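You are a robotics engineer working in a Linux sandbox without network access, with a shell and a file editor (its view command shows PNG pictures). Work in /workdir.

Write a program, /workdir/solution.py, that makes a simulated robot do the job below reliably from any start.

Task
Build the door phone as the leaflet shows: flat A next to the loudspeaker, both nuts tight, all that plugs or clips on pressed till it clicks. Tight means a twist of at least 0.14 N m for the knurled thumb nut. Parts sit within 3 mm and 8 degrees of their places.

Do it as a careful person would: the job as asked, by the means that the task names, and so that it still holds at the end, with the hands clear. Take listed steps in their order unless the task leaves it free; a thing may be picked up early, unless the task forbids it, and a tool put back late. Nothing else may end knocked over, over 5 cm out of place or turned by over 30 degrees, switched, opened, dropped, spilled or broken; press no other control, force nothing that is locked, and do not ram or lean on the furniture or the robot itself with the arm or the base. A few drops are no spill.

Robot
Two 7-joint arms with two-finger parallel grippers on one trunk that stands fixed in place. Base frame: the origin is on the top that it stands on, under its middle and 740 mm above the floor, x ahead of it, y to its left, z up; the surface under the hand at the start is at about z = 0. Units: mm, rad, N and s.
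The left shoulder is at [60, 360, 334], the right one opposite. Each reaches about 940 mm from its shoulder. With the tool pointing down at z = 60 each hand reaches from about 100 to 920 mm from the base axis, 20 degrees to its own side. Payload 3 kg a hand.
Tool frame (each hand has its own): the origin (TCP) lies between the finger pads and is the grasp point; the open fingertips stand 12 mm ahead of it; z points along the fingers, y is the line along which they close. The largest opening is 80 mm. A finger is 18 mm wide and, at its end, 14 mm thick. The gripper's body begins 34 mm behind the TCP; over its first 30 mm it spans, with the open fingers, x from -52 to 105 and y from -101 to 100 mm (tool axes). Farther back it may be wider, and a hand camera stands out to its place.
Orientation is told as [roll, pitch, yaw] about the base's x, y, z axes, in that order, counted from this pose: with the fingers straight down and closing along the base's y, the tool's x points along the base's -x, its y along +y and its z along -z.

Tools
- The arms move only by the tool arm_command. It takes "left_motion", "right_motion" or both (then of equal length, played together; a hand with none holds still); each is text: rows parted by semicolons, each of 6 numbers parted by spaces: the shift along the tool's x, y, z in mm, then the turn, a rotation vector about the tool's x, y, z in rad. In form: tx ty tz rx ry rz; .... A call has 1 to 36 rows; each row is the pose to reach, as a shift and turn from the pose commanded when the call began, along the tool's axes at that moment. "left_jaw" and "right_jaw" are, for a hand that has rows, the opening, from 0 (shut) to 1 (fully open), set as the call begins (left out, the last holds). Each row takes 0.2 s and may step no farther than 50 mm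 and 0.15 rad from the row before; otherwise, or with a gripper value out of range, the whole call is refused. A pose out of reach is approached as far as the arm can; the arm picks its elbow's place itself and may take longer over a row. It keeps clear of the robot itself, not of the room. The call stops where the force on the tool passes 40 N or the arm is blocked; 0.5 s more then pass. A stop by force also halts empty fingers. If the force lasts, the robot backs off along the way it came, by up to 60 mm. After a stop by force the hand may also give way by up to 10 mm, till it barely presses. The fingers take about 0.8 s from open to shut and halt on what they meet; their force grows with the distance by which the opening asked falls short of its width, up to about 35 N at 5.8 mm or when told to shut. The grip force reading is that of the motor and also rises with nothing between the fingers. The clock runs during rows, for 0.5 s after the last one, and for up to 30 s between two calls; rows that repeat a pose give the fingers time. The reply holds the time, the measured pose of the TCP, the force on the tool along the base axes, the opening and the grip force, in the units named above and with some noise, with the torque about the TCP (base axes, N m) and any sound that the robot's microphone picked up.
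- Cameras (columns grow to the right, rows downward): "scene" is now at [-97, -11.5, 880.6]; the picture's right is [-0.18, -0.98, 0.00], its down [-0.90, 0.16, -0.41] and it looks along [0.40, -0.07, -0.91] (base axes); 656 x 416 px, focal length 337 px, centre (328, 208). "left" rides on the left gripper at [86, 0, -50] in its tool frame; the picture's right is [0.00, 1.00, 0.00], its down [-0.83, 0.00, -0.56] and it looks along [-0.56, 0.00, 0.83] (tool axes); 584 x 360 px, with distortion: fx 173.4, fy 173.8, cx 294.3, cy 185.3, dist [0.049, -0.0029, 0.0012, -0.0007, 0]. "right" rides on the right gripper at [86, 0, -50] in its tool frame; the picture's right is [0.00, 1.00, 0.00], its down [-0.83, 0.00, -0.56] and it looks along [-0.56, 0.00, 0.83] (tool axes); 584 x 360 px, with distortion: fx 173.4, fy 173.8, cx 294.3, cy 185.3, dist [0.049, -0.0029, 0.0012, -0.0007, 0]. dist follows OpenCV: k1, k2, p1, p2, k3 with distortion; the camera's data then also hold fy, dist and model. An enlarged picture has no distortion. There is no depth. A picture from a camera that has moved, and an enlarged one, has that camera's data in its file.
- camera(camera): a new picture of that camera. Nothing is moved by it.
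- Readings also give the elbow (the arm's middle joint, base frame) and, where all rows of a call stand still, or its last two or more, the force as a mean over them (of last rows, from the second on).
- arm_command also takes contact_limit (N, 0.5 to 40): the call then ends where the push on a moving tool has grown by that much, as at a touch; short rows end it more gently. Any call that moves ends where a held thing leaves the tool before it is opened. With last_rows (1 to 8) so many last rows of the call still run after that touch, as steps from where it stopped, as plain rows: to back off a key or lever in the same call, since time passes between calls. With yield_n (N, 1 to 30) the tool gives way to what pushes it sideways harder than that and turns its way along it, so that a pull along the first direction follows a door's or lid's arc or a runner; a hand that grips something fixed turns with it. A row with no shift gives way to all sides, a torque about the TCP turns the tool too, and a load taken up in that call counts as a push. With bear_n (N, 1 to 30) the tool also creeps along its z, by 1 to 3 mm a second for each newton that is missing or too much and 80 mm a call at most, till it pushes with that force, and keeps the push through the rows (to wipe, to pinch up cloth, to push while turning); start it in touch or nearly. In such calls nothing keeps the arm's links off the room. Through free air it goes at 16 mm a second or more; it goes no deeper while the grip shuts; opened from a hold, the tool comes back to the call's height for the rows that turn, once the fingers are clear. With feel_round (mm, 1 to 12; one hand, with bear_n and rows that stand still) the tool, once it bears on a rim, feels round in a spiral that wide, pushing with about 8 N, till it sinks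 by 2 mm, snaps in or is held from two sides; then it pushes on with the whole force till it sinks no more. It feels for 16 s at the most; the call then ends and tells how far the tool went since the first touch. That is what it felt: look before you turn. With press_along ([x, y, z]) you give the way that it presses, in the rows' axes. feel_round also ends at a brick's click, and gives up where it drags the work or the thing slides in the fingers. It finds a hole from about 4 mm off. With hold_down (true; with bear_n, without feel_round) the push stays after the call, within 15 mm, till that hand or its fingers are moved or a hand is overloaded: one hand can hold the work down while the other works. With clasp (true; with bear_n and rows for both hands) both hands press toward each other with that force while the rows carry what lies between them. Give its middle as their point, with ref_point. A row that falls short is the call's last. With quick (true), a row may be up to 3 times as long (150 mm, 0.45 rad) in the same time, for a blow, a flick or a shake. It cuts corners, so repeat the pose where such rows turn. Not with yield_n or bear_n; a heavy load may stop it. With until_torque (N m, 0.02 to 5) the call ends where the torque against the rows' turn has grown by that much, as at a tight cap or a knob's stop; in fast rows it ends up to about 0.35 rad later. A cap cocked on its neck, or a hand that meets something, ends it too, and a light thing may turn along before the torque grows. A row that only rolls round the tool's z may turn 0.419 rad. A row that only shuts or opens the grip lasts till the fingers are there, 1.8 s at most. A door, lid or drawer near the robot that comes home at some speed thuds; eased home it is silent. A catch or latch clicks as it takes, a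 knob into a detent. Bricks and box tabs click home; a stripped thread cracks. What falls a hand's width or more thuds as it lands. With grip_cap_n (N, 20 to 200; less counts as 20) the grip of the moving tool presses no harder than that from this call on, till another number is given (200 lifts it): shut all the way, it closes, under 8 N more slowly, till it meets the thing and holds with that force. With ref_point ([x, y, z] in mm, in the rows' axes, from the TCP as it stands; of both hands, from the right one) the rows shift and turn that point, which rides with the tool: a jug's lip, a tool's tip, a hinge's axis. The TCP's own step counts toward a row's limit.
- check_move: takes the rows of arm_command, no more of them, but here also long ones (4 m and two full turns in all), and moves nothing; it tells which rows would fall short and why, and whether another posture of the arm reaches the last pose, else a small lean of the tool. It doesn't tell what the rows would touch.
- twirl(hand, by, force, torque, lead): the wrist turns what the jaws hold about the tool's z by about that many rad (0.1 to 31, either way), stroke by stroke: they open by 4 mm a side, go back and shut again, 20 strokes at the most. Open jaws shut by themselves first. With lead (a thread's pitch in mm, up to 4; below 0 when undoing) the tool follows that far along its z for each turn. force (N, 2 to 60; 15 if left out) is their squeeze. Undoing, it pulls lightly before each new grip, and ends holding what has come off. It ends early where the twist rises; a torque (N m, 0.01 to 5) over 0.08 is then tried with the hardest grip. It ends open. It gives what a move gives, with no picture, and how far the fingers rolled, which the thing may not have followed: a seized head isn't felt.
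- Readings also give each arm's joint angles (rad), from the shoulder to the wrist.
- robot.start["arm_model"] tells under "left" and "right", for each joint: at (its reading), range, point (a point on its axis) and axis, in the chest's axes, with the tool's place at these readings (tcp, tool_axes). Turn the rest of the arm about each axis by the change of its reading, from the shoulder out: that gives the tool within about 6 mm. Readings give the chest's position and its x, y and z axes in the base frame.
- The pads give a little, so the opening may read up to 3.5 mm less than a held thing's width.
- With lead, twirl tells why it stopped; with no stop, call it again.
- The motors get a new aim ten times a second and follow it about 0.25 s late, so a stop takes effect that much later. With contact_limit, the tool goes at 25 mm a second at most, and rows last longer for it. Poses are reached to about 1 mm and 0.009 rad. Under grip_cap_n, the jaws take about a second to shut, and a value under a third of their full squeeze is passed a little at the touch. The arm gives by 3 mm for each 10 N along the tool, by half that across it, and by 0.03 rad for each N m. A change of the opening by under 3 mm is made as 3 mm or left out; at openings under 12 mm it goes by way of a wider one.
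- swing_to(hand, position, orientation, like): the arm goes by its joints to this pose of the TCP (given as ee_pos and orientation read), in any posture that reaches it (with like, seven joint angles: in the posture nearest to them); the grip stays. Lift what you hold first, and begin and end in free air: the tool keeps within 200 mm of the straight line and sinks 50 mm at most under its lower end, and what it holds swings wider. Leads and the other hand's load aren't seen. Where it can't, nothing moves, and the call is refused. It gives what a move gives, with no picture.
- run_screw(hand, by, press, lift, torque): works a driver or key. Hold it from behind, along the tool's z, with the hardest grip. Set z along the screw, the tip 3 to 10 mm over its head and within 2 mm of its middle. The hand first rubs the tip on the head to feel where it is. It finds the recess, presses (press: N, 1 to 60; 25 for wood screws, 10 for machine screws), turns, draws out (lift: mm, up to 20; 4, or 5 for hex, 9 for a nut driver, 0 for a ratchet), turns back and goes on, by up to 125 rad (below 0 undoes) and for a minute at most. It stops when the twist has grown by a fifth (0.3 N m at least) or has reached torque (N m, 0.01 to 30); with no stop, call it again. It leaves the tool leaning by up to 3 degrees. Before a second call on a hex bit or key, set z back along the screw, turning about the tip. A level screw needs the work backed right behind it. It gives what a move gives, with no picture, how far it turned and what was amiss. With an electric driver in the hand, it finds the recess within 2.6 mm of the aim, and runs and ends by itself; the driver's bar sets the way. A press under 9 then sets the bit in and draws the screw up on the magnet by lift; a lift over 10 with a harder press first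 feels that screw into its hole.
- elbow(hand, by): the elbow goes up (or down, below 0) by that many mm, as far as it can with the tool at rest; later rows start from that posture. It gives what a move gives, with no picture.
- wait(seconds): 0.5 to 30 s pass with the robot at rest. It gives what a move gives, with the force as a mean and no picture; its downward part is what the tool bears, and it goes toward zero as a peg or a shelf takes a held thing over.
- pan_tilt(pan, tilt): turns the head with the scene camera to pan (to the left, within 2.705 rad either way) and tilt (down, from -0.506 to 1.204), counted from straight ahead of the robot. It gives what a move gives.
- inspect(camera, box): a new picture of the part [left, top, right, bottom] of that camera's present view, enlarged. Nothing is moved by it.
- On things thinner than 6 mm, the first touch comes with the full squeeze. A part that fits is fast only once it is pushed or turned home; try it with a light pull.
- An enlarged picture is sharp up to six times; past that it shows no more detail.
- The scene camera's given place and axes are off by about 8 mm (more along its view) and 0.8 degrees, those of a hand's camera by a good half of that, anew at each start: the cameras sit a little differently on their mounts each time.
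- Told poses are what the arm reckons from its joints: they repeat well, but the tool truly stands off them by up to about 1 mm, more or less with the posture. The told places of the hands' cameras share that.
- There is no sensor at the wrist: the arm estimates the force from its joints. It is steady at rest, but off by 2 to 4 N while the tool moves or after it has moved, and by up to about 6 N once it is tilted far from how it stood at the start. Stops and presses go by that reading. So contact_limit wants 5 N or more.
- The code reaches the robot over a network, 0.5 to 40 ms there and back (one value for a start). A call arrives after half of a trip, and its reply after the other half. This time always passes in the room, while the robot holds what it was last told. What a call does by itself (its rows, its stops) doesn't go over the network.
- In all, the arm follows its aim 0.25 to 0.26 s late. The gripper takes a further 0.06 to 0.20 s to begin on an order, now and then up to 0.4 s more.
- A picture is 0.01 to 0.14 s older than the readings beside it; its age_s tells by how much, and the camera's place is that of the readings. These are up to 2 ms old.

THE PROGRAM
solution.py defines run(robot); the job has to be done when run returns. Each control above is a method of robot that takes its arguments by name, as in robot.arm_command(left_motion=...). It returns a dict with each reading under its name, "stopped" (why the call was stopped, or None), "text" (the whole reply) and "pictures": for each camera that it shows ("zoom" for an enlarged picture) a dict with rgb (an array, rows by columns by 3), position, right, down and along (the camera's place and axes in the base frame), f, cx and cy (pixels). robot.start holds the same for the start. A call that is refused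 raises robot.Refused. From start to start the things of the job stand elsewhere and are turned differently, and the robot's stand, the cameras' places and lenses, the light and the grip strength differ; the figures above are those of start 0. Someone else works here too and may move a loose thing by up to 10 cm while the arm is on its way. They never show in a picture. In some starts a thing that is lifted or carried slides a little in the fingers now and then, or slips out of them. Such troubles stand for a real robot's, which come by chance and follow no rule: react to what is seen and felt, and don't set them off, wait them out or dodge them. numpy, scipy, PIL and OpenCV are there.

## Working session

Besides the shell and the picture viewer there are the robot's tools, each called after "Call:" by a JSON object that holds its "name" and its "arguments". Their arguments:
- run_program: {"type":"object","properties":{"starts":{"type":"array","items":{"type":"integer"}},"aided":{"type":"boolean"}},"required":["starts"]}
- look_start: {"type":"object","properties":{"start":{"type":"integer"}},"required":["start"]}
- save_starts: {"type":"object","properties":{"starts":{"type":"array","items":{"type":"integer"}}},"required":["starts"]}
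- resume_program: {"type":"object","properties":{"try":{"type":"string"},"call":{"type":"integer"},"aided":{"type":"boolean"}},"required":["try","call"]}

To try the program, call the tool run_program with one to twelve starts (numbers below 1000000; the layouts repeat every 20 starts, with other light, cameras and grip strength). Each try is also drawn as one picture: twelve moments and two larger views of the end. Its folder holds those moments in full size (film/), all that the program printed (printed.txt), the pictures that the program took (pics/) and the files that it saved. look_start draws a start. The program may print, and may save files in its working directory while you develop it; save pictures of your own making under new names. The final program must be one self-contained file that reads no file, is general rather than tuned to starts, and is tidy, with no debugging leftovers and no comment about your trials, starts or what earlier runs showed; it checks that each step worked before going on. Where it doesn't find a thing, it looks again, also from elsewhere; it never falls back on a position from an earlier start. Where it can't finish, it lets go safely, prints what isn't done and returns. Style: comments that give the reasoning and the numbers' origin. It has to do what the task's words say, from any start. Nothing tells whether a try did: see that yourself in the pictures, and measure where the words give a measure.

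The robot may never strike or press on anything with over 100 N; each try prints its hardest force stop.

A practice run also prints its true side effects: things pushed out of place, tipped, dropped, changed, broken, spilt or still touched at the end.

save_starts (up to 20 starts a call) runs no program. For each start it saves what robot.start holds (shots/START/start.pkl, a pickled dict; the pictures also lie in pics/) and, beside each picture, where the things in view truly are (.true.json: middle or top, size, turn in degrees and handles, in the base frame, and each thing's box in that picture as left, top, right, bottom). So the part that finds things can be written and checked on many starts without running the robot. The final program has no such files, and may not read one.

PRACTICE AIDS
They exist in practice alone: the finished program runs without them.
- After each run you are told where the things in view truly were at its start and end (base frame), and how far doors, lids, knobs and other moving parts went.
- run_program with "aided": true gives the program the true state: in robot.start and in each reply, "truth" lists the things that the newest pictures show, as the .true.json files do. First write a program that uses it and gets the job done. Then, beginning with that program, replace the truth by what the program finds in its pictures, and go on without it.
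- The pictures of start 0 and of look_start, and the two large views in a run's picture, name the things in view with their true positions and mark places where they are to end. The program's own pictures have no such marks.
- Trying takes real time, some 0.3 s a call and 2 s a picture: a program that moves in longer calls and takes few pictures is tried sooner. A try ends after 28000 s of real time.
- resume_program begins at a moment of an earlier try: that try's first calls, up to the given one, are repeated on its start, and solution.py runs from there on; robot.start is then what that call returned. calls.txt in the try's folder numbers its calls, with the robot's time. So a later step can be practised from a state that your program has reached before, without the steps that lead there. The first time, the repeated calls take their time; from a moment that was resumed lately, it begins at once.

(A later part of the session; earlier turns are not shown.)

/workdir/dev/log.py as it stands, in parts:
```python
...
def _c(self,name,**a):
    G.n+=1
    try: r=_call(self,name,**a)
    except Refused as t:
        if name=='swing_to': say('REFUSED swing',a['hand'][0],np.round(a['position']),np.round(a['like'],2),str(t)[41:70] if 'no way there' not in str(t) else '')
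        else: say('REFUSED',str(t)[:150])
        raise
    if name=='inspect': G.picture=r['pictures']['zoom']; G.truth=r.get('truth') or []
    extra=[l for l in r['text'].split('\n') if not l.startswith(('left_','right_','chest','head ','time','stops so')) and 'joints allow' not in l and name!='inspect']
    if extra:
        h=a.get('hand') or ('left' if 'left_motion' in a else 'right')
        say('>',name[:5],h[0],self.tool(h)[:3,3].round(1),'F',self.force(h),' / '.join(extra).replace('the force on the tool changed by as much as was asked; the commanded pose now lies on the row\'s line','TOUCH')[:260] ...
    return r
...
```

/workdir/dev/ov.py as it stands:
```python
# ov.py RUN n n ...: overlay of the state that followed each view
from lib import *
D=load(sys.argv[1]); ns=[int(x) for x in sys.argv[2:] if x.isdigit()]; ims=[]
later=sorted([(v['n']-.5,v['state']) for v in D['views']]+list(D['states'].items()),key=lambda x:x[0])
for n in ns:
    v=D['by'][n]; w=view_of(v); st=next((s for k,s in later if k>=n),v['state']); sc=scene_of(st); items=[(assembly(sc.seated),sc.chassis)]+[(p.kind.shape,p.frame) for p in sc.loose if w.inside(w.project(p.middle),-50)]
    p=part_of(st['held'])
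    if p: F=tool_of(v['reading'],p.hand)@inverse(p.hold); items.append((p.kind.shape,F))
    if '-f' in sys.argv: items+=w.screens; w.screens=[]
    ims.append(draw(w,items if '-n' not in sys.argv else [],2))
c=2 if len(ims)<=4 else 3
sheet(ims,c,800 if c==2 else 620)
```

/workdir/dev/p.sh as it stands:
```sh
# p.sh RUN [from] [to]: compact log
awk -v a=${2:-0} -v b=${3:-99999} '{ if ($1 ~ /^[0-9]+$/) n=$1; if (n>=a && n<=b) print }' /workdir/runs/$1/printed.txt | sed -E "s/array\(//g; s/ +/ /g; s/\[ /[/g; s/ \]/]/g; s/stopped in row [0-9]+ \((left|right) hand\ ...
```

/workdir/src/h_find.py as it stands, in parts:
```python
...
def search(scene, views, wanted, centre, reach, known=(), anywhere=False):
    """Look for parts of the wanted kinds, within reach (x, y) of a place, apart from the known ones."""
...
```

Call:
{"name": "run_program", "arguments": {"starts": [0,1,5,8], "aided": true}}

```text
start 0: the program ran to its end; ended at 312 s after 228 calls; force stops 0; side effects: none; picture: runs/029_start0/film.png
truly, at the start (base frame, mm): round loudspeaker middle [256.0, 124.0, 17.0], turned 19.0 degrees; red name plate middle [303.0, -411.0, 22.0], turned -109.0 degrees; teal name plate middle [369.0, -93.0, 22.0], turned -175.0 degrees; door phone cover middle [425.0, -70.0, 24.0], turned -90.0 degrees; camera module middle [164.0, 95.0, 15.0], turned 136.0 degrees; fob reader middle [159.0, 175.0, 10.0], turned 102.0 degrees; steel bell push middle [352.0, -262.0, 16.0], turned 127.0 degrees; steel bell push middle [391.0, -353.0, 16.0], turned -91.0 degrees; knurled thumb nut middle [366.0, -192.0, 17.0], turned 179.0 degrees; knurled thumb nut middle [380.0, -313.0, 17.0], turned -34.0 degrees; lens bezel middle [304.0, -495.0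, 6.0], turned 120.0 degrees; rain hood middle [383.0, 243.0, 35.0], turned -55.0 degrees; door phone leaflet middle [583.0, -70.0, 133.0], turned -90.0 degrees; green job board middle [340.0, -70.0, 9.0], turned -90.0 degrees; door phone chassis middle [290.0, -70.0, 30.0], turned -90.0 degrees
truly, at the end (base frame, mm): round loudspeaker middle [290.0, -22.0, 27.0], turned 78.0 degrees; red name plate middle [299.0, -62.0, 33.0], turned -90.0 degrees; yellow name plate middle [243.0, -424.0, 22.0], turned -115.0 degrees; teal name plate middle [369.0, -93.0, 22.0], turned -175.0 degrees; door phone cover middle [425.0, -70.0, 24.0], turned -90.0 degrees; camera module middle [290.0, 20.0, 35.0], turned -90.0 degrees; fob reader middle [290.0, -162.0, 30.0], turned -90.0 degrees; steel bell push middle [351.0, -262.0, 16.0], turned -157.0 degrees; steel bell push middle [171.0, -490.0, 7.0], turned 1.0 degrees; steel bell push middle [390.0, -354.0, 16.0], turned -164.0 degrees; knurled thumb nut middle [366.0, -192.0, 17.0], turned 179.0 degrees; knurled thumb nut middle [380.0, -313.0, 17.0], turned -34.0 degrees; lens bezel middle [304.0, -495.0, 6.0], turned 120.0 degrees; rain hood middle [383.0, 243.0, 35.0], turned -55.0 degrees
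.  -0.3 -0.8] tilt 0/0 yaw -114/-115
 206  287 > arm_c l [ 253.1 -404.9  102.8] F [0.4 0.9 1.1] left hand out of reach, approached as far as the arm can: row 2 (row 2: the arm would meet the robot's body; short by 26.0 mm and 0.0 rad)
 207  288 > arm_c l [ 253.1 -404.8  102.8] F [0.5 1.  1.1] left hand out of reach, approached as far as the arm can: row 1 (row 1: the arm would meet the robot's body; short by 26.0 mm and 0.0 rad)
name plate B: the left hand didn't get to [ 250. -411.   78.]
 207  288 == take name plate B (403s)
 211  292 look l True True 0.74 [ 244.1 -423.3   21. ] moved 1.0 err[ 1.1  0.7 -1. ] tilt 0/0 yaw -114/-115
 212  293 > arm_c l [ 253.1 -404.5  106.3] F [ 1.5  2.2 -0.4] left hand out of reach, approached as far as the arm can: row 1 (row 1: the arm would meet the robot's body; short by 3.0 mm and 0.0 rad)
 213  294 > arm_c l [ 252.8 -404.5  104.9] F [0.7 2.2 0.6] left hand out of reach, approached as far as the arm can: row 1 (row 1: the arm would meet the robot's body; short by 30.0 mm and 0.0 rad)
name plate B: the left hand didn't get to [ 250. -410.   77.]
 213  294 == take name plate B (410s)
 217  298 look l True True 0.74 [ 243.8 -423.9   21.1] moved 0.7 err[ 0.8  0.1 -0.9] tilt 0/0 yaw -114/-115
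 218  300 > arm_c l [ 252.5 -404.8  104.2] F [ 1.2  0.7 -0.1] left hand out of reach, approached as far as the arm can: row 2 (row 2: the arm would meet the robot's body; short by 27.0 mm and 0.0 rad)
 219  301 > arm_c l [ 252.6 -404.8  104.3] F [ 1.3  0.7 -0.1] left hand out of reach, approached as far as the arm can: row 1 (row 1: the arm would meet the robot's body; short by 28.0 mm and 0.0 rad)
name plate B: the left hand didn't get to [ 250. -411.   77.]
 219  301 == take name plate B (416s)
 224  306 look l True True 0.75 [ 243.4 -424.    21.2] moved 0.4 err[ 0.4 -0.  -0.8] tilt 0/0 yaw -114/-115
 225  308 > arm_c l [ 252.5 -403.6  104.9] F [2.2 1.3 1.5] left hand out of reach, approached as far as the arm can: row 1 (row 1: the arm would meet the robot's body; short by 5.0 mm and 0.0 rad)
 226  308 > arm_c l [ 252.1 -403.9  105.7] F [2.3 0.9 0.8] left hand out of reach, approached as far as the arm can: row 1 (row 1: the arm would meet the robot's body; short by 29.0 mm and 0.0 rad)
name plate B: the left hand didn't get to [ 249. -411.   78.]
Stopped: gave up on the name plate B.
Not built in: name plate B, name plate C, bell push, bell push, bell push, cover, thumb nut, thumb nut, lens bezel, rain hood.
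 228  312 end (427s)

start 1: the program ran to its end; ended at 945 s after 572 calls; force stops 0; side effects: none; picture: runs/029_start1/film.png
truly, at the start (base frame, mm): round loudspeaker middle [320.0, 270.0, 17.0], turned -90.0 degrees; red name plate middle [336.0, -202.0, 22.0], turned -28.0 degrees; yellow name plate middle [427.0, -336.0, 13.0], turned 26.0 degrees; teal name plate middle [455.0, -83.0, 22.0], turned 127.0 degrees; door phone cover middle [475.0, 80.0, 24.0], turned -90.0 degrees; camera module middle [222.0, 193.0, 15.0], turned 39.0 degrees; fob reader middle [213.0, 269.0, 10.0], turned 74.0 degrees; steel bell push middle [324.0, -128.0, 15.0], turned -73.0 degrees; steel bell push middle [361.0, -328.0, 7.0], turned 142.0 degrees; steel bell push middle [381.0, -242.0, 16.0], turned -71.0 degrees; knurled thumb nut middle [414.0, -4.0, 17.0], turned -54.0 degrees; knurled thumb nut middle [435.0, -180.0, 17.0], turned -90.0 degrees; lens bezel middle [334.0, -279.0, 15.0], turned -150.0 degrees; rain hood middle [524.0, 363.0, 33.0], turned -89.0 degrees; door phone leaflet middle [633.0, 80.0, 133.0], turned -90.0 degrees; green job board middle [390.0, 80.0, 9.0], turned -90.0 degrees
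truly, at the end (base frame, mm): red name plate middle [387.0, 51.0, 36.0], turned -98.0 degrees; yellow name plate middle [383.0, 20.0, 36.0], turned -98.0 degrees; teal name plate middle [378.0, -12.0, 36.0], turned -98.0 degrees; door phone cover middle [377.0, 44.0, 31.0], turned -98.0 degrees; camera module middle [391.0, 133.0, 38.0], turned -98.0 degrees; steel bell push middle [363.0, 55.0, 36.0], turned 171.0 degrees; knurled thumb nut middle [414.0, -4.0, 17.0], turned -54.0 degrees; knurled thumb nut middle [395.0, 165.0, 53.0], turned 151.0 degrees; lens bezel middle [334.0, -279.0, 15.0], turned -150.0 degrees; rain hood middle [525.0, 362.0, 33.0], turned -90.0 degrees
 [-3.37  0.26 -0.6 ] 0.71/306
 514  854 SITS False 0.23 [-1.41 -0.25  0.61] err[0.1 6.1 0.3] tilt 0/0
thumb nut: the thumb nut doesn't sit right
 514  854 == take thumb nut (1167s)
 517  861 look r True True 0.69 [340.9 202.5  50.9] moved 5.6 err[-0.1  0.5  0.9] tilt 0/0
 520  867 look r False True 0.66 [340.7 202.4  51. ] moved 0.3 err[-0.3  0.4  1. ] tilt 1/0
 523  873 gripped r w19.4/20 open +12.0 lean 1/0 [-0.    0.   15.75]
 526  875 hold 0.90 change [ 1.61  0.12 -0.54  0.01 -0.19  0.  ] err[ 0.1 -0.6  0.2] tilt 12/13
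 526  875 == set_down  (1197s)
 528  879 > swing r [405.2 124.2 110.5] F [-2.2  0.9  0.8] stopped (right hand): the held thing left the tool; the commanded pose is now the measured one
thumb nut: the thumb nut slipped out of the fingers
 528  879 == take thumb nut (1209s)
 533  885 look r True True 0.62 [414.3  -3.   16.7] moved 0.3 err[ 0.3  1.  -0.3] tilt 0/0
 536  890 look r False True 0.64 [414.5  -3.4  16.5] moved 0.5 err[ 0.5  0.6 -0.5] tilt 0/0
 538  892 > arm_c r [415.3  -2.8  60.2] F [-0.9  1.4  2.3] stopped in row 4 (right hand): TOUCH, as far along as the tool got
thumb nut: the right hand didn't get hold of the thumb nut
 540  894 == take thumb nut (1229s)
 544  900 look r True True 0.63 [414.7  -3.5  16.6] moved 0.2 err[ 0.7  0.5 -0.4] tilt 0/0
 546  904 look r False True 0.61 [414.6  -3.5  16.4] moved 0.2 err[ 0.6  0.5 -0.6] tilt 0/0
 548  906 > arm_c r [416.2  -3.   57.9] F [ 0.6 -0.3  5. ] stopped in row 5 (right hand): TOUCH, as far along as the tool got
thumb nut: the right hand didn't get hold of the thumb nut
 550  908 == take thumb nut (1247s)
 554  914 look r True True 0.61 [414.3  -3.2  16.7] moved 0.5 err[ 0.3  0.8 -0.3] tilt 0/0
 556  918 look r False True 0.63 [414.5  -3.4  16.7] moved 0.3 err[ 0.5  0.6 -0.3] tilt 0/0
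 558  922 > arm_c r [414.5  -3.6  28.5] F [-1.1 -0.5  2.2] stopped in row 14 (right hand): TOUCH, as far along as the tool got
thumb nut: the right hand didn't get hold of the thumb nut
 560  924 == take thumb nut (1270s)
 564  930 look r True True 0.65 [414.4  -3.3  16.6] moved 0.2 err[ 0.4  0.7 -0.4] tilt 0/0
 566  934 look r False True 0.62 [414.3  -3.1  16.6] moved 0.2 err[ 0.3  0.9 -0.4] tilt 0/0
 568  938 > arm_c r [415.   -3.   28.2] F [-0.6 -0.4  2.6] stopped in row 14 (right hand): TOUCH, as far along as the tool got
thumb nut: the right hand didn't get hold of the thumb nut
Stopped: gave up on the thumb nut.
Not built in: thumb nut, thumb nut, lens bezel, rain hood.
 572  945 end (1295s)

start 5: the program ran to its end; ended at 1114 s after 597 calls; force stops 0; side effects: none; picture: runs/029_start5/film.png
truly, at the start (base frame, mm): round loudspeaker middle [320.0, 170.0, 17.0], turned -90.0 degrees; red name plate middle [340.0, -406.0, 7.0], turned -109.0 degrees; yellow name plate middle [288.0, -358.0, 22.0], turned -95.0 degrees; teal name plate middle [392.0, -200.0, 22.0], turned 41.0 degrees; door phone cover middle [475.0, -20.0, 24.0], turned -90.0 degrees; camera module middle [213.0, 31.0, 15.0], turned 21.0 degrees; fob reader middle [244.0, 116.0, 14.0], turned -111.0 degrees; steel bell push middle [413.0, -60.0, 16.0], turned 132.0 degrees; steel bell push middle [383.0, -431.0, 7.0], turned -176.0 degrees; steel bell push middle [302.0, -284.0, 15.0], turned 99.0 degrees; knurled thumb nut middle [404.0, -154.0, 17.0], turned 146.0 degrees; knurled thumb nut middle [414.0, -270.0, 17.0], turned -113.0 degrees; lens bezel middle [289.0, -431.0, 6.0], turned 110.0 degrees; rain hood middle [451.0, 255.0, 35.0], turned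 -172.0 degrees; door phone leaflet middle [633.0, -20.0, 133.0], turned -90.0 degrees; green job board middle [390.0, -20.0, 9.0], turned -90.0 degrees
truly, at the end (base frame, mm): red name plate middle [349.0, -11.0, 33.0], turned -90.0 degrees; yellow name plate middle [348.0, -43.0, 33.0], turned -90.0 degrees; teal name plate middle [348.0, -75.0, 33.0], turned -90.0 degrees; door phone cover middle [340.0, -19.0, 28.0], turned -90.0 degrees; steel bell push middle [324.0, -43.0, 33.0], turned 165.0 degrees; steel bell push middle [324.0, -11.0, 33.0], turned -180.0 degrees; steel bell push middle [324.0, -75.0, 33.0], turned -45.0 degrees; knurled thumb nut middle [339.0, -141.0, 50.0], turned -37.0 degrees; knurled thumb nut middle [340.0, 103.0, 50.0], turned 2.0 degrees; lens bezel middle [340.0, 71.0, 49.0], turned -41.0 degrees; rain hood middle [340.0, 90.0, 39.0], turned -91.0 degrees
False True 0.73 [ 288.5 -430.1    6.4] moved 0.3 err[-0.5  0.9  0.4] tilt 0/0
 542 1040 gripped l w24.9/26 open +12.0 lean 14/14 [ 0.02  0.   17.53]
 545 1042 hold 0.83 change [-0.29 -0.11 -0.36  0.   -0.    0.  ] err[-0.6  2.   0.6] tilt 0/0
 545 1042 == seat_part lens bezel (1460s)
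 549 1049 hold 0.80 change [-0.28 -0.32 -0.12  0.   -0.    0.  ] err[ 1.5 -0.8  0.4] tilt 0/0
 550 1049 chassis [340.01 -19.28   8.09] change [ 0.57  0.16 -0.05] 0.97/262
 553 1052 hold 0.81 change [ 0.33  0.12  0.39  0.   -0.    0.  ] err[ 1.6 -1.   0.3] tilt 0/0
 553 1052 chassis [339.67 -19.11   8.45] change [-0.17 -0.33  0.36] 0.89/170
 556 1055 > arm_c l [340.   70.   62.3] F [ 0.9 -0.5  1.6] stopped in row 3 (left hand): TOUCH, as far along as the tool got
 559 1059 > arm_c l [340.4  69.9  61.2] F [-2.2  2.4 19.5] heard: snap
 559 1059 pressed 33.0 F [-1.9  2.9 17.6] left 1.0
 560 1061 inserted True [ 0.81 -0.81  1.01] miss [0.6 0. ] [0.1 0.4] [-0.5 -0. ] [ 0.5 -0.7]
 563 1063 chassis [339.68 -18.91   7.93] change [-0.2   0.01 -0.52] 0.98/231
 563 1063 SITS True 0.89 [0.62 0.5  1.11] err[ 0.5 -0.6  0.1] tilt 0/0
 563 1063 == take rain hood (1491s)
 567 1074 look r True True 0.58 [449.9 254.8  35.1] moved 1.1 err[-1.1 -0.2  0.1] tilt 0/0 yaw -171/-172
 569 1077 look r False True 0.58 [450.4 254.8  35. ] moved 0.4 err[-0.6 -0.2  0. ] tilt 0/0 yaw -171/-172
 572 1082 gripped r w64.4/65 open +12.0 lean 0/0 [-18.     0.    51.25]
 575 1084 hold 0.84 change [ 0.37 -0.18  0.3   0.   -0.02  0.  ] err[-0.5 -0.   0.3] tilt 0/0 yaw -171/-172
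 575 1084 == seat_part rain hood (1508s)
 579 1088 hold 0.81 change [-1.06 -0.47 -0.44 -0.   -0.    0.  ] err[-0.3 -0.4 -0.3] tilt 0/1 yaw -89/-90
 580 1088 chassis [338.49 -19.53   8.77] change [ 0.62 -1.19  0.84] 0.81/156
 584 1092 hold 0.79 change [ 0.08 -0.33  0.33 -0.    0.    0.  ] err[-0.6 -0.4  0. ] tilt 0/1 yaw -90/-90
 584 1092 chassis [338.59 -19.21   9.3 ] change [-0.32  0.1   0.54] 0.94/474
 587 1098 > arm_c r [340.  106.2  66.3] F [0.6 0.7 0.6] stopped in row 11 (right hand): TOUCH, as far along as the tool got
 591 1103 > arm_c r [340.3 106.8  64.2] F [-2.1 -3.6 20.3] heard: snap
 591 1103 pressed 33.0 F [-2.  -3.7 19.2] left -0.2
 592 1104 inserted True [ 0.43  0.44 -0.08] miss [ 0.8 -0.8] [-0.4  0.8] [-0.1 -0.6] [ 0.1 -0.2]
 595 1107 chassis [338.57 -19.7    8.82] change [ 0.49 -0.02 -0.48] 0.98/347
 595 1107 SITS True 0.85 [0.07 0.11 0.75] err[-0.7 -0.4  0.2] tilt 0/0 yaw -90/-91
The door phone is built.
 597 1114 end (1550s)

start 8: the program ran to its end; ended at 1340 s after 808 calls; force stops 1, the hardest at 40 N; side effects: none; picture: runs/029_start8/film.png
truly, at the start (base frame, mm): round loudspeaker middle [320.0, 120.0, 17.0], turned -90.0 degrees; red name plate middle [354.0, -328.0, 22.0], turned 12.0 degrees; yellow name plate middle [310.0, -460.0, 7.0], turned 97.0 degrees; teal name plate middle [411.0, -189.0, 22.0], turned 47.0 degrees; door phone cover middle [475.0, -70.0, 24.0], turned -90.0 degrees; camera module middle [215.0, 194.0, 15.0], turned -145.0 degrees; fob reader middle [258.0, 121.0, 19.0], turned 20.0 degrees; steel bell push middle [423.0, -51.0, 16.0], turned -113.0 degrees; steel bell push middle [318.0, -486.0, 6.0], turned -99.0 degrees; steel bell push middle [416.0, -383.0, 16.0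], turned 101.0 degrees; knurled thumb nut middle [390.0, -255.0, 17.0], turned -4.0 degrees; knurled thumb nut middle [413.0, -327.0, 17.0], turned 125.0 degrees; lens bezel middle [383.0, -490.0, 6.0], turned -19.0 degrees; rain hood middle [415.0, 166.0, 35.0], turned 77.0 degrees; door phone leaflet middle [637.0, 41.0, 133.0], turned -91.0 degrees; green job board middle [390.0, -70.0, 9.0], turned -90.0 degrees
truly, at the end (base frame, mm): round loudspeaker middle [340.0, -21.0, 27.0], turned -46.0 degrees; red name plate middle [350.0, -61.0, 33.0], turned -90.0 degrees; yellow name plate middle [349.0, -93.0, 33.0], turned -90.0 degrees; teal name plate middle [349.0, -125.0, 33.0], turned -91.0 degrees; door phone cover middle [341.0, -69.0, 28.0], turned -90.0 degrees; steel bell push middle [325.0, -93.0, 33.0], turned -15.0 degrees; steel bell push middle [325.0, -125.0, 33.0], turned 15.0 degrees; steel bell push middle [325.0, -61.0, 33.0], turned 15.0 degrees; knurled thumb nut middle [341.0, 53.0, 50.0], turned -158.0 degrees; knurled thumb nut middle [340.0, -191.0, 50.0], turned -75.0 degrees; lens bezel middle [341.0, 21.0, 49.0], turned 101.0 degrees; rain hood middle [341.0, 40.0, 40.0], turned -90.0 degrees
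 8.85] change [-0.25 -0.47  0.95] 0.68/165
 619 1127 hold 0.71 change [ 0.16  0.03 -0.08  0.    0.   -0.  ] err[-0.5 -2.  -3.3] tilt 0/1 yaw -90/-90
 619 1127 chassis [340.28 -68.77   9.22] change [-0.05  0.39  0.38] 0.83/544
 628 1140 pressed 33.0 F [-8.7 -9.2 31.6] left -2.1
 629 1141 inserted True [-0.18 -0.45 -1.94] miss [-0.2 -0.1] [-0.3 -0.2] [0.  0.9] [-0.4 -0.9]
 631 1145 == press_home  (1611s)
 636 1155 > arm_c r [340.3  58.6  78.6] F [-0.6 -3.8  3. ] stopped in row 11 (right hand): TOUCH, as far along as the tool got
 643 1164 pressed 33.0 F [-8.  -7.4 32.5] left -0.1
 645 1166 == press_home  (1639s)
 651 1173 > arm_c r [340.7  58.7  78.5] F [-1.  -2.1  0.7] stopped in row 11 (right hand): TOUCH, as far along as the tool got
 657 1181 pressed 33.0 F [-4.1 -7.  31.8] left -0.1
 660 1183 chassis [341.18 -69.18   8.31] change [ 0.4   0.9  -0.92] 0.97/203
 660 1183 SITS True 0.62 [ 1.68 -0.5   0.79] err[-0.  -2.5 -1.2] tilt 1/0 yaw -90/-90
rain hood: the rain hood didn't click
 660 1183 == take rain hood (1666s)
 663 1186 look r True False 0.62 [341.   37.5  38.8] moved 0.0 err[-0.  -2.5 -1.2] tilt 1/0 yaw -90/-90
rain hood: the rain hood isn't where it was
 663 1186 == hunt  (1670s)
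 681 1199 survey: missing ['rain hood'] low []
 697 1209 survey: missing [] low []
 697 1209 == take rain hood (1710s)
 699 1224 look r True False 0.50 [340.1  58.2  52.6] moved 0.0 err[-0.9 18.2 12.6] tilt 25/0 yaw -90/-90
rain hood: the rain hood isn't where it was
 699 1224 == hunt  (1720s)
 717 1235 survey: missing ['rain hood'] low []
 733 1245 survey: missing [] low [('rain hood', 0.48)]
 733 1245 == take rain hood (1760s)
 735 1260 look r True False 0.48 [340.   58.7  52.7] moved 0.0 err[-1.  18.7 12.7] tilt 23/0 yaw -90/-90
rain hood: the rain hood isn't where it was
 735 1260 == hunt  (1770s)
 753 1271 survey: missing ['rain hood'] low []
 769 1282 survey: missing [] low [('rain hood', 0.49)]
 769 1282 == take rain hood (1811s)
 771 1297 look r True False 0.49 [337.7  59.   55.1] moved 0.0 err[-3.3 19.  15.1] tilt 25/0 yaw -90/-90
rain hood: the rain hood isn't where it was
 771 1297 == hunt  (1821s)
 789 1309 survey: missing ['rain hood'] low []
 805 1319 survey: missing [] low [('rain hood', 0.45)]
 805 1319 == take rain hood (1861s)
 807 1336 look r True False 0.45 [337.5  57.7  51.8] moved 0.0 err[-3.5 17.7 11.8] tilt 26/0 yaw -2/-90
rain hood: the rain hood isn't where it was
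Stopped: gave up on the rain hood.
Not built in: rain hood.
 808 1340 end (1875s)
```

```bash
cd /workdir; W=150 bash dev/p.sh 029_start1 470 528 | head -50; echo; W=150 bash dev/p.sh 029_start8 590 660
```

```text
 470 648 inserted True [0.52 0.45 -0.52] miss [-1. 0.2] [0.1 0.6] [0 -0.4] [0.3 0.5]
 473 651 chassis [340.86 81.15 8.49] change [-0.18 0.33 -0.73] 0.97/761
 473 651 SITS True 0.93 [-0.02 0.01 0.01] err[-0.1 0.1 -0.5] tilt 0/0 yaw -90/-90
 473 651 == take thumb nut (834s)
 477 660 look r True True 0.66 [435.1 -179.5 16.7] moved 0.4 err[0.1 0.5 -0.3] tilt 0/0
 479 663 look r False True 0.69 [434.7 -179.1 16.6] moved 0.5 err[-0.3 0.9 -0.4] tilt 0/0
 483 670 gripped r w18.7/20 open +12.0 lean 0/0 [0 0 15.75]
 486 672 hold 0.99 change [0.26 0.07 -0.2 0 0 0] err[-0.4 0.8 -0.4] tilt 0/0
 486 672 == seat_part thumb nut (858s)
 491 680 hold 0.93 change [-0.16 -0.81 0.27 0 0 0] err[0 1.1 0] tilt 0/0
 492 680 chassis [340.54 81.09 8.62] change [0.06 -0.32 0.13] 0.81/464
 495 684 hold 0.92 change [-0.1 0.04 -0.06 0 0 0] err[-0.2 0.7 -0.1] tilt 0/0
 495 684 chassis [340.66 81.3 8.7] change [-0.2 0.12 0.09] 0.82/241
 498 687 > arm_c r [341.2 203. 63.6] F [-0.1 -1.3 2.8] TOUCH
 498 687 inserted True [-0.9 0 5.13] miss [0.5 0.5] [0 -0.6] [-0.3 0.6] [-0.9 0]
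 499 750 > twirl r [341.3 202.3 62.3] F [-2.1 0.5 1.7] fingers rolled: 20.001 / strokes: 7
 502 811 > twirl r [340.4 202.4 62.1] F [-0.9 -0.9 -0.6] fingers rolled: 16.406 / strokes: 6
 504 834 > twirl r [341. 202.1 64.4] F [-2.2 -0.2 -1.1] fingers rolled: 1.117 / strokes: 3 / stopped: the twist at the wrist rose to the torque asked 
 506 846 > twirl r [342.8 203. 64.6] F [-0.9 -2.4 0.2] fingers rolled: 0.035 / strokes: 2 / stopped: the twist at the wrist rose to the torque asked f
 514 854 chassis [340.95 84.67 8.1] change [-3.37 0.26 -0.6] 0.71/306
 514 854 SITS False 0.23 [-1.41 -0.25 0.61] err[0.1 6.1 0.3] tilt 0/0
thumb nut: the thumb nut doesn't sit right
 514 854 == take thumb nut (1167s)
 517 861 look r True True 0.69 [340.9 202.5 50.9] moved 5.6 err[-0.1 0.5 0.9] tilt 0/0
 520 867 look r False True 0.66 [340.7 202.4 51.] moved 0.3 err[-0.3 0.4 1.] tilt 1/0
 523 873 gripped r w19.4/20 open +12.0 lean 1/0 [0 0 15.75]
 526 875 hold 0.90 change [1.61 0.12 -0.54 0.01 -0.19 0] err[0.1 -0.6 0.2] tilt 12/13
 526 875 == set_down (1197s)
 528 879 > swing r [405.2 124.2 110.5] F [-2.2 0.9 0.8] stopped (right hand): the held thing left the tool; the commanded pose is now the measured one
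thumb nut: the thumb nut slipped out of the fingers
 528 879 == take thumb nut (1209s)

 592 1094 > arm_c r [340 21.2 61.] F [0.1 -3.1 2.4] TOUCH
 595 1098 > arm_c r [340.1 20.7 59.5] F [-3.8 -9.2 17.9] heard: snap
 595 1098 pressed 33.0 F [-1.6 -6.8 17.3] left 1.3
 596 1099 inserted True [0.58 -0.93 1.31] miss [0 0.2] [-0.7 0] [0.6 -0.5] [0.5 -0.4]
 599 1103 chassis [340.37 -69.07 7.89] change [-0.17 0.41 -0.02] 0.99/183
 599 1103 SITS True 0.85 [0.74 0.18 1.28] err[0.7 -0.8 -0.1] tilt 1/0
 599 1103 == take rain hood (1544s)
 602 1107 look r True True 0.60 [415.4 165.7 34.7] moved 0.8 err[0.4 -0.3 -0.3] tilt 0/0 yaw 76/77
 604 1109 look r False True 0.65 [415.6 165.8 34.5] moved 0.3 err[0.6 -0.2 -0.5] tilt 0/0 yaw 76/77
 607 1115 gripped r w65.1/65 open +12.0 lean 0/0 [-18. 0 46.75]
 610 1116 hold 0.78 change [0.91 -0.23 0.01 0 -0.01 0] err[-0.1 -0.7 -0.4] tilt 0/0 yaw 77/77
 610 1116 == seat_part rain hood (1559s)
 615 1123 hold 0.71 change [1.52 0.1 -2.5 0 0.03 0] err[-0.5 -2.2 -3.1] tilt 1/0 yaw -90/-90
 616 1123 chassis [339.9 -68.82 8.85] change [-0.25 -0.47 0.95] 0.68/165
 619 1127 hold 0.71 change [0.16 0.03 -0.08 0 0 0] err[-0.5 -2. -3.3] tilt 0/1 yaw -90/-90
 619 1127 chassis [340.28 -68.77 9.22] change [-0.05 0.39 0.38] 0.83/544
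 628 1140 pressed 33.0 F [-8.7 -9.2 31.6] left -2.1
 629 1141 inserted True [-0.18 -0.45 -1.94] miss [-0.2 -0.1] [-0.3 -0.2] [0 0.9] [-0.4 -0.9]
 631 1145 == press_home (1611s)
 636 1155 > arm_c r [340.3 58.6 78.6] F [-0.6 -3.8 3.] TOUCH
 643 1164 pressed 33.0 F [-8. -7.4 32.5] left -0.1
 645 1166 == press_home (1639s)
 651 1173 > arm_c r [340.7 58.7 78.5] F [-1. -2.1 0.7] TOUCH
 657 1181 pressed 33.0 F [-4.1 -7. 31.8] left -0.1
 660 1183 chassis [341.18 -69.18 8.31] change [0.4 0.9 -0.92] 0.97/203
 660 1183 SITS True 0.62 [1.68 -0.5 0.79] err[0 -2.5 -1.2] tilt 1/0 yaw -90/-90
rain hood: the rain hood didn't click
 660 1183 == take rain hood (1666s)
```

```bash
cd /workdir/dev; python3 ov.py 029_start1 514 517; cp ../v/a.png ../v/b.png;  python3 ov.py 029_start8 615 619 660 663; cd ..; python3 -c "
import cv2,numpy as np
cv2.imwrite('v/a.png',np.vstack([cv2.imread('v/b.png'),cv2.imread('v/a.png')]))"
```

```text
(no output)
```

View /workdir/v/a.png

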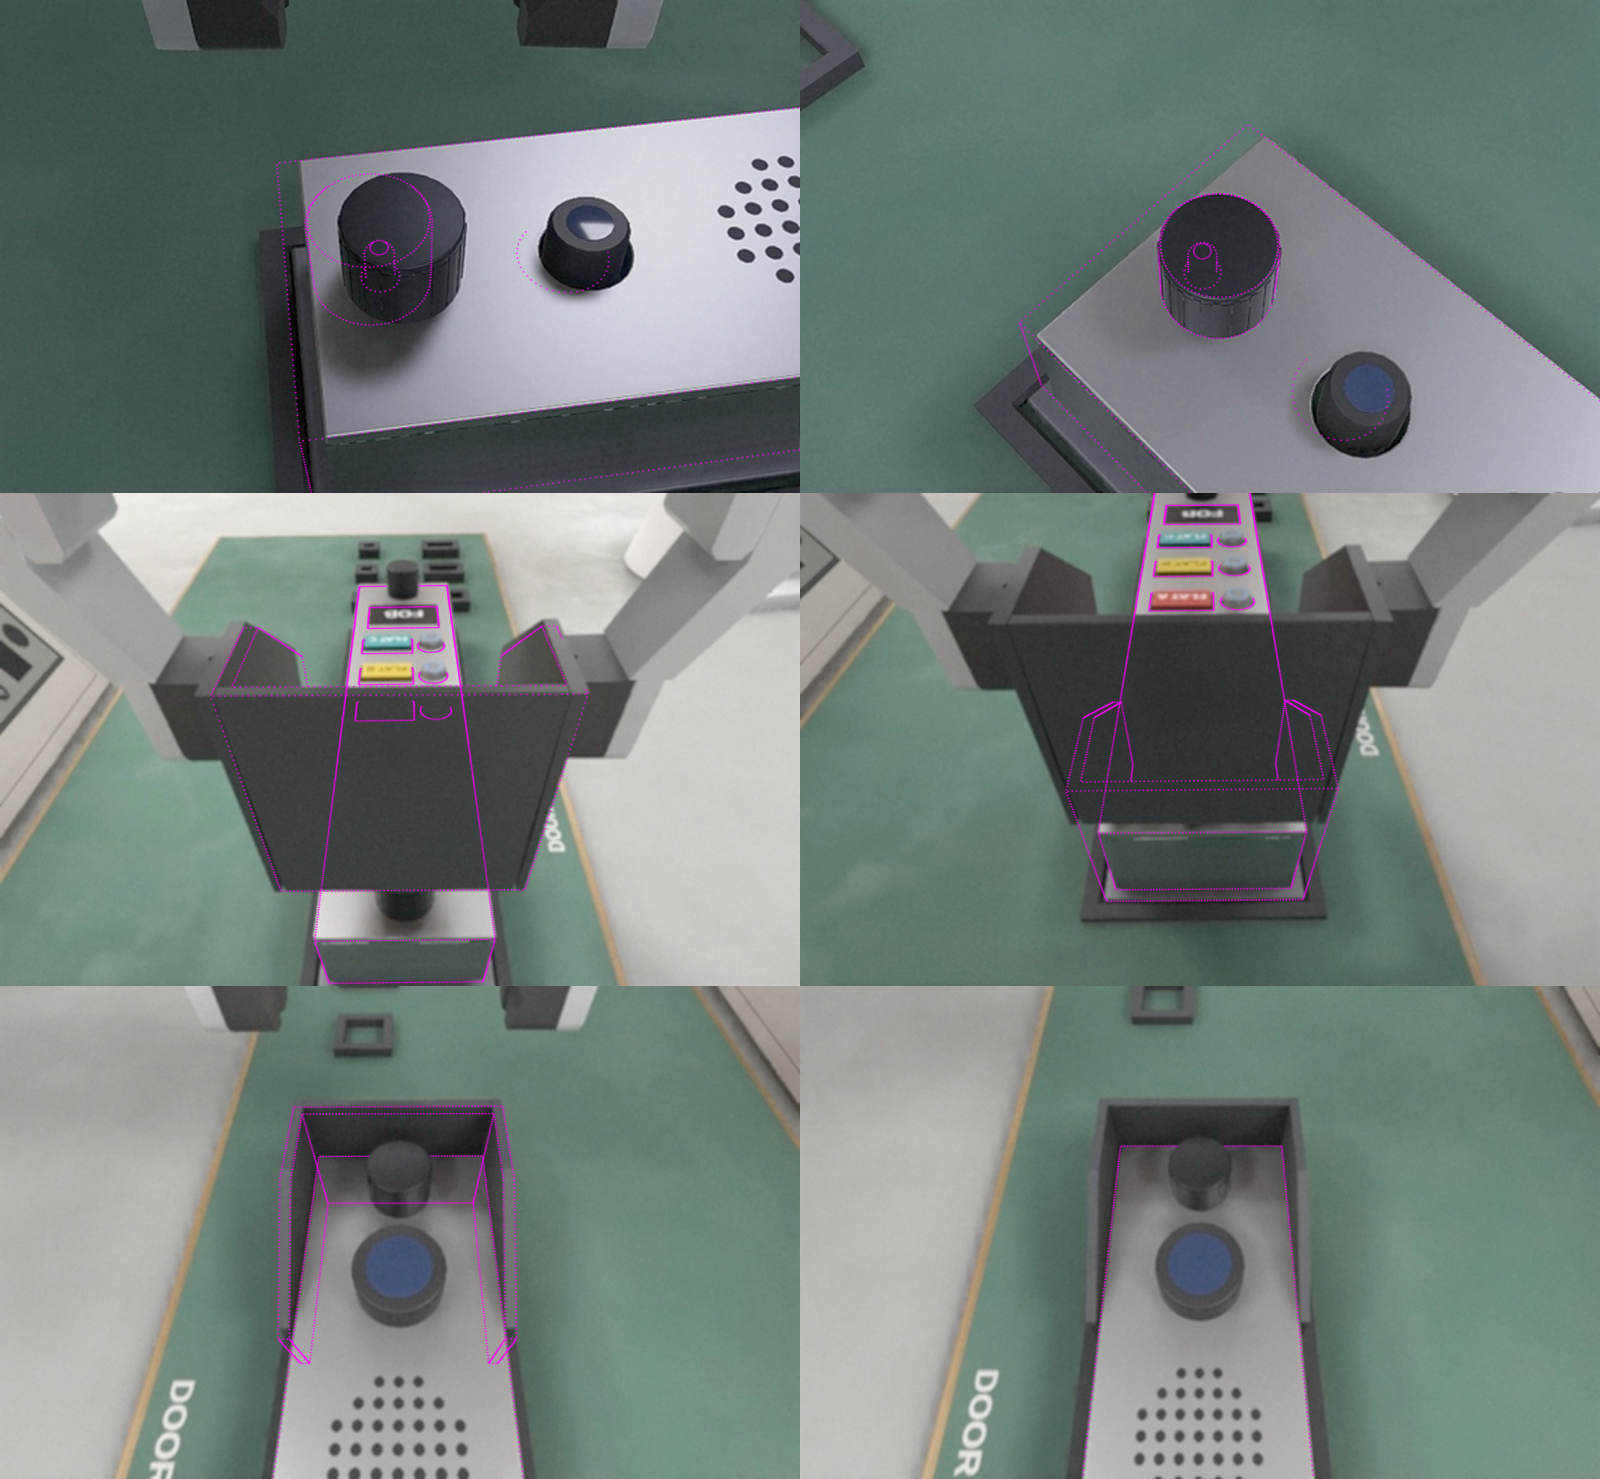

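```bash
cd /workdir; cat > dev/tr.py <<'EOF'
# tr.py RUN...: only the notable lines of the logs
import sys,re,glob
for run in [d for a in sys.argv[1:] for d in sorted(glob.glob('/workdir/runs/%s*'%a))]:
    print('#####',run.split('/')[-1]); ref=0; last=''; counts={}
    for l in open(run+'/printed.txt'):
        l=re.sub(r' +',' ',l.rstrip()).replace('[ ','[').replace(' ]',']').replace('array(','')
        l=re.sub(r'stopped in row \d+ \((left|right) hand\): ','',l).replace(', as far along as the tool got','')
        l=re.sub(r'-?0\. ','0 ',l); l=re.sub(r'-?0\.\]','0]',l)
        nums=lambda key:[float(x) for x in re.search(key+r' ?\[([^\]]*)\]',l).group(1).split()] if re.search(key+r' ?\[([^\]]*)\]',l) else [0]
        if 'REFUSED swing' in l: ref+=1; continue
        m=re.search(r'== (\w+)',l)
        if m: counts[m.group(1)]=counts.get(m.group(1),0)+1
        if m and m.group(1) in('take','seat_part'): last=l.split(m.group(1))[1].split('(')[0].strip()
        show=(not l[:1]==' ' and not l[:1].isdigit()) or max(map(abs,nums('err')))>2.4 or (' > ' in l and not any(k in l for k in('TOUCH','snap','fingers rolled'))) or any(k in l for k in('REFUSED','inserted False','SITS False','press_home','hunt','end (')) \
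          or ('survey' in l and 'missing [] low []' not in l) or (' chassis ' in l and max(map(abs,nums('change')))>2) or (' hold ' in l and (max(map(abs,nums('change')[:3]))>2.4 or max(map(abs,nums('change')[3:]+[0]))>0.07)) or (re.search(r'moved (\S+)',l) and float(re.search(r'moved (\S+)',l).group(1))>4)
        if show: print((l[:150]+(' {%s}'%last[-8:] if l[:1]==' ' else '')).strip())
    print('refused swings',ref,counts)
EOF
python3 dev/tr.py 029_start0 | head -24; python3 dev/tr.py 029_start1 | head -24;  python3 dev/tr.py 029_start5; python3 dev/tr.py 029_start8 | head -34
```

```text
##### 029_start0
190 272 > arm_c l [252.3 -405.1 101.4] F [0.2 -1.1 0.3] left hand out of reach, approached as far as the arm can: row 2 (row 2: the arm would meet th { plate B}
191 273 > arm_c l [252.3 -405.2 101.8] F [0.2 -1.1 0.4] left hand out of reach, approached as far as the arm can: row 1 (row 1: the arm would meet th { plate B}
name plate B: the left hand didn't get to [250 -411. 78.]
197 280 > arm_c l [252.4 -404.4 104.3] F [0.9 -0.4 -0.6] left hand out of reach, approached as far as the arm can: row 2 (row 2: the arm would meet t { plate B}
198 280 > arm_c l [252.6 -404.3 104.3] F [0.9 -0.5 -0.6] left hand out of reach, approached as far as the arm can: row 1 (row 1: the arm would meet t { plate B}
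name plate B: the left hand didn't get to [250 -411. 77.]
206 287 > arm_c l [253.1 -404.9 102.8] F [0.4 0.9 1.1] left hand out of reach, approached as far as the arm can: row 2 (row 2: the arm would meet the { plate B}
207 288 > arm_c l [253.1 -404.8 102.8] F [0.5 1. 1.1] left hand out of reach, approached as far as the arm can: row 1 (row 1: the arm would meet the  { plate B}
name plate B: the left hand didn't get to [250 -411. 78.]
212 293 > arm_c l [253.1 -404.5 106.3] F [1.5 2.2 -0.4] left hand out of reach, approached as far as the arm can: row 1 (row 1: the arm would meet th { plate B}
213 294 > arm_c l [252.8 -404.5 104.9] F [0.7 2.2 0.6] left hand out of reach, approached as far as the arm can: row 1 (row 1: the arm would meet the { plate B}
name plate B: the left hand didn't get to [250 -410 77.]
218 300 > arm_c l [252.5 -404.8 104.2] F [1.2 0.7 -0.1] left hand out of reach, approached as far as the arm can: row 2 (row 2: the arm would meet th { plate B}
219 301 > arm_c l [252.6 -404.8 104.3] F [1.3 0.7 -0.1] left hand out of reach, approached as far as the arm can: row 1 (row 1: the arm would meet th { plate B}
name plate B: the left hand didn't get to [250 -411. 77.]
225 308 > arm_c l [252.5 -403.6 104.9] F [2.2 1.3 1.5] left hand out of reach, approached as far as the arm can: row 1 (row 1: the arm would meet the { plate B}
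226 308 > arm_c l [252.1 -403.9 105.7] F [2.3 0.9 0.8] left hand out of reach, approached as far as the arm can: row 1 (row 1: the arm would meet the { plate B}
name plate B: the left hand didn't get to [249. -411. 78.]
Stopped: gave up on the name plate B.
Not built in: name plate B, name plate C, bell push, bell push, bell push, cover, thumb nut, thumb nut, lens bezel, rain hood.
228 312 end (427s) { plate B}
refused swings 3 {'take': 10, 'seat_part': 4}
##### 029_start1
53 71 survey: missing [] low [('bell push', 0.5)] {}
128 194 > arm_c r [206.9 248.3 39.7] F [1.8 -0.1 1.4] right hand out of reach, approached as far as the arm can: row 8 (row 8: the arm would meet the {b reader}
fob reader: the right hand didn't get hold of the fob reader
137 207 > arm_c r [212.1 258.6 38.7] F [0.7 0.6 1.1] right hand out of reach, approached as far as the arm can: row 9 (row 9: the arm would meet the  {b reader}
fob reader: the right hand didn't get hold of the fob reader
146 220 > arm_c r [207.1 248.8 27.] F [-0.1 0 0.3] right hand out of reach, approached as far as the arm can: row 12 (row 12: the arm would meet the  {b reader}
fob reader: the right hand didn't get hold of the fob reader
157 234 > arm_c r [207.1 249.1 43.1] F [0.2 -0.6 1.3] right hand out of reach, approached as far as the arm can: row 8 (row 8: the arm would meet the {b reader}
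fob reader: the right hand didn't get hold of the fob reader
514 854 chassis [340.95 84.67 8.1] change [-3.37 0.26 -0.6] 0.71/306 {humb nut}
514 854 SITS False 0.23 [-1.41 -0.25 0.61] err[0.1 6.1 0.3] tilt 0/0 {humb nut}
thumb nut: the thumb nut doesn't sit right
517 861 look r True True 0.69 [340.9 202.5 50.9] moved 5.6 err[-0.1 0.5 0.9] tilt 0/0 {humb nut}
526 875 hold 0.90 change [1.61 0.12 -0.54 0.01 -0.19 0] err[0.1 -0.6 0.2] tilt 12/13 {humb nut}
528 879 > swing r [405.2 124.2 110.5] F [-2.2 0.9 0.8] stopped (right hand): the held thing left the tool; the commanded pose is now the measured one {humb nut}
thumb nut: the thumb nut slipped out of the fingers
thumb nut: the right hand didn't get hold of the thumb nut
thumb nut: the right hand didn't get hold of the thumb nut
thumb nut: the right hand didn't get hold of the thumb nut
thumb nut: the right hand didn't get hold of the thumb nut
Stopped: gave up on the thumb nut.
Not built in: thumb nut, thumb nut, lens bezel, rain hood.
572 945 end (1295s) {humb nut}
##### 029_start5
182 252 hold 0.83 change [-0.13 -0.07 -0.37 -0.01 0 -3.14] err[-0.4 -0.4 -0.1] tilt 69/69 yaw -63/-63 { plate A}
The door phone is built.
597 1114 end (1550s) {ain hood}
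refused swings 1 {'take': 15, 'seat_part': 14, 'hand_over': 4, 'set_down': 1}
##### 029_start8
55 73 survey: missing [] low [('bell push', 0.44)] {}
201 293 hold 0.85 change [-3.64 -0.49 -0.28 0 0 0] err[0 -0.1 0] tilt 63/67 yaw 50/47 { plate B}
615 1123 hold 0.71 change [1.52 0.1 -2.5 0 0.03 0] err[-0.5 -2.2 -3.1] tilt 1/0 yaw -90/-90 {ain hood}
619 1127 hold 0.71 change [0.16 0.03 -0.08 0 0 0] err[-0.5 -2. -3.3] tilt 0/1 yaw -90/-90 {ain hood}
631 1145 == press_home (1611s) {ain hood}
645 1166 == press_home (1639s) {ain hood}
660 1183 SITS True 0.62 [1.68 -0.5 0.79] err[0 -2.5 -1.2] tilt 1/0 yaw -90/-90 {ain hood}
rain hood: the rain hood didn't click
663 1186 look r True False 0.62 [341. 37.5 38.8] moved 0.0 err[0 -2.5 -1.2] tilt 1/0 yaw -90/-90 {ain hood}
rain hood: the rain hood isn't where it was
663 1186 == hunt (1670s) {ain hood}
681 1199 survey: missing ['rain hood'] low [] {ain hood}
699 1224 look r True False 0.50 [340.1 58.2 52.6] moved 0.0 err[-0.9 18.2 12.6] tilt 25/0 yaw -90/-90 {ain hood}
rain hood: the rain hood isn't where it was
699 1224 == hunt (1720s) {ain hood}
717 1235 survey: missing ['rain hood'] low [] {ain hood}
733 1245 survey: missing [] low [('rain hood', 0.48)] {ain hood}
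735 1260 look r True False 0.48 [340 58.7 52.7] moved 0.0 err[-1. 18.7 12.7] tilt 23/0 yaw -90/-90 {ain hood}
rain hood: the rain hood isn't where it was
735 1260 == hunt (1770s) {ain hood}
753 1271 survey: missing ['rain hood'] low [] {ain hood}
769 1282 survey: missing [] low [('rain hood', 0.49)] {ain hood}
771 1297 look r True False 0.49 [337.7 59. 55.1] moved 0.0 err[-3.3 19. 15.1] tilt 25/0 yaw -90/-90 {ain hood}
rain hood: the rain hood isn't where it was
771 1297 == hunt (1821s) {ain hood}
789 1309 survey: missing ['rain hood'] low [] {ain hood}
805 1319 survey: missing [] low [('rain hood', 0.45)] {ain hood}
807 1336 look r True False 0.45 [337.5 57.7 51.8] moved 0.0 err[-3.5 17.7 11.8] tilt 26/0 yaw -2/-90 {ain hood}
rain hood: the rain hood isn't where it was
Stopped: gave up on the rain hood.
Not built in: rain hood.
808 1340 end (1875s) {ain hood}
refused swings 5 {'take': 21, 'seat_part': 14, 'hand_over': 4, 'set_down': 2, 'press_home': 2, 'hunt': 4}
```

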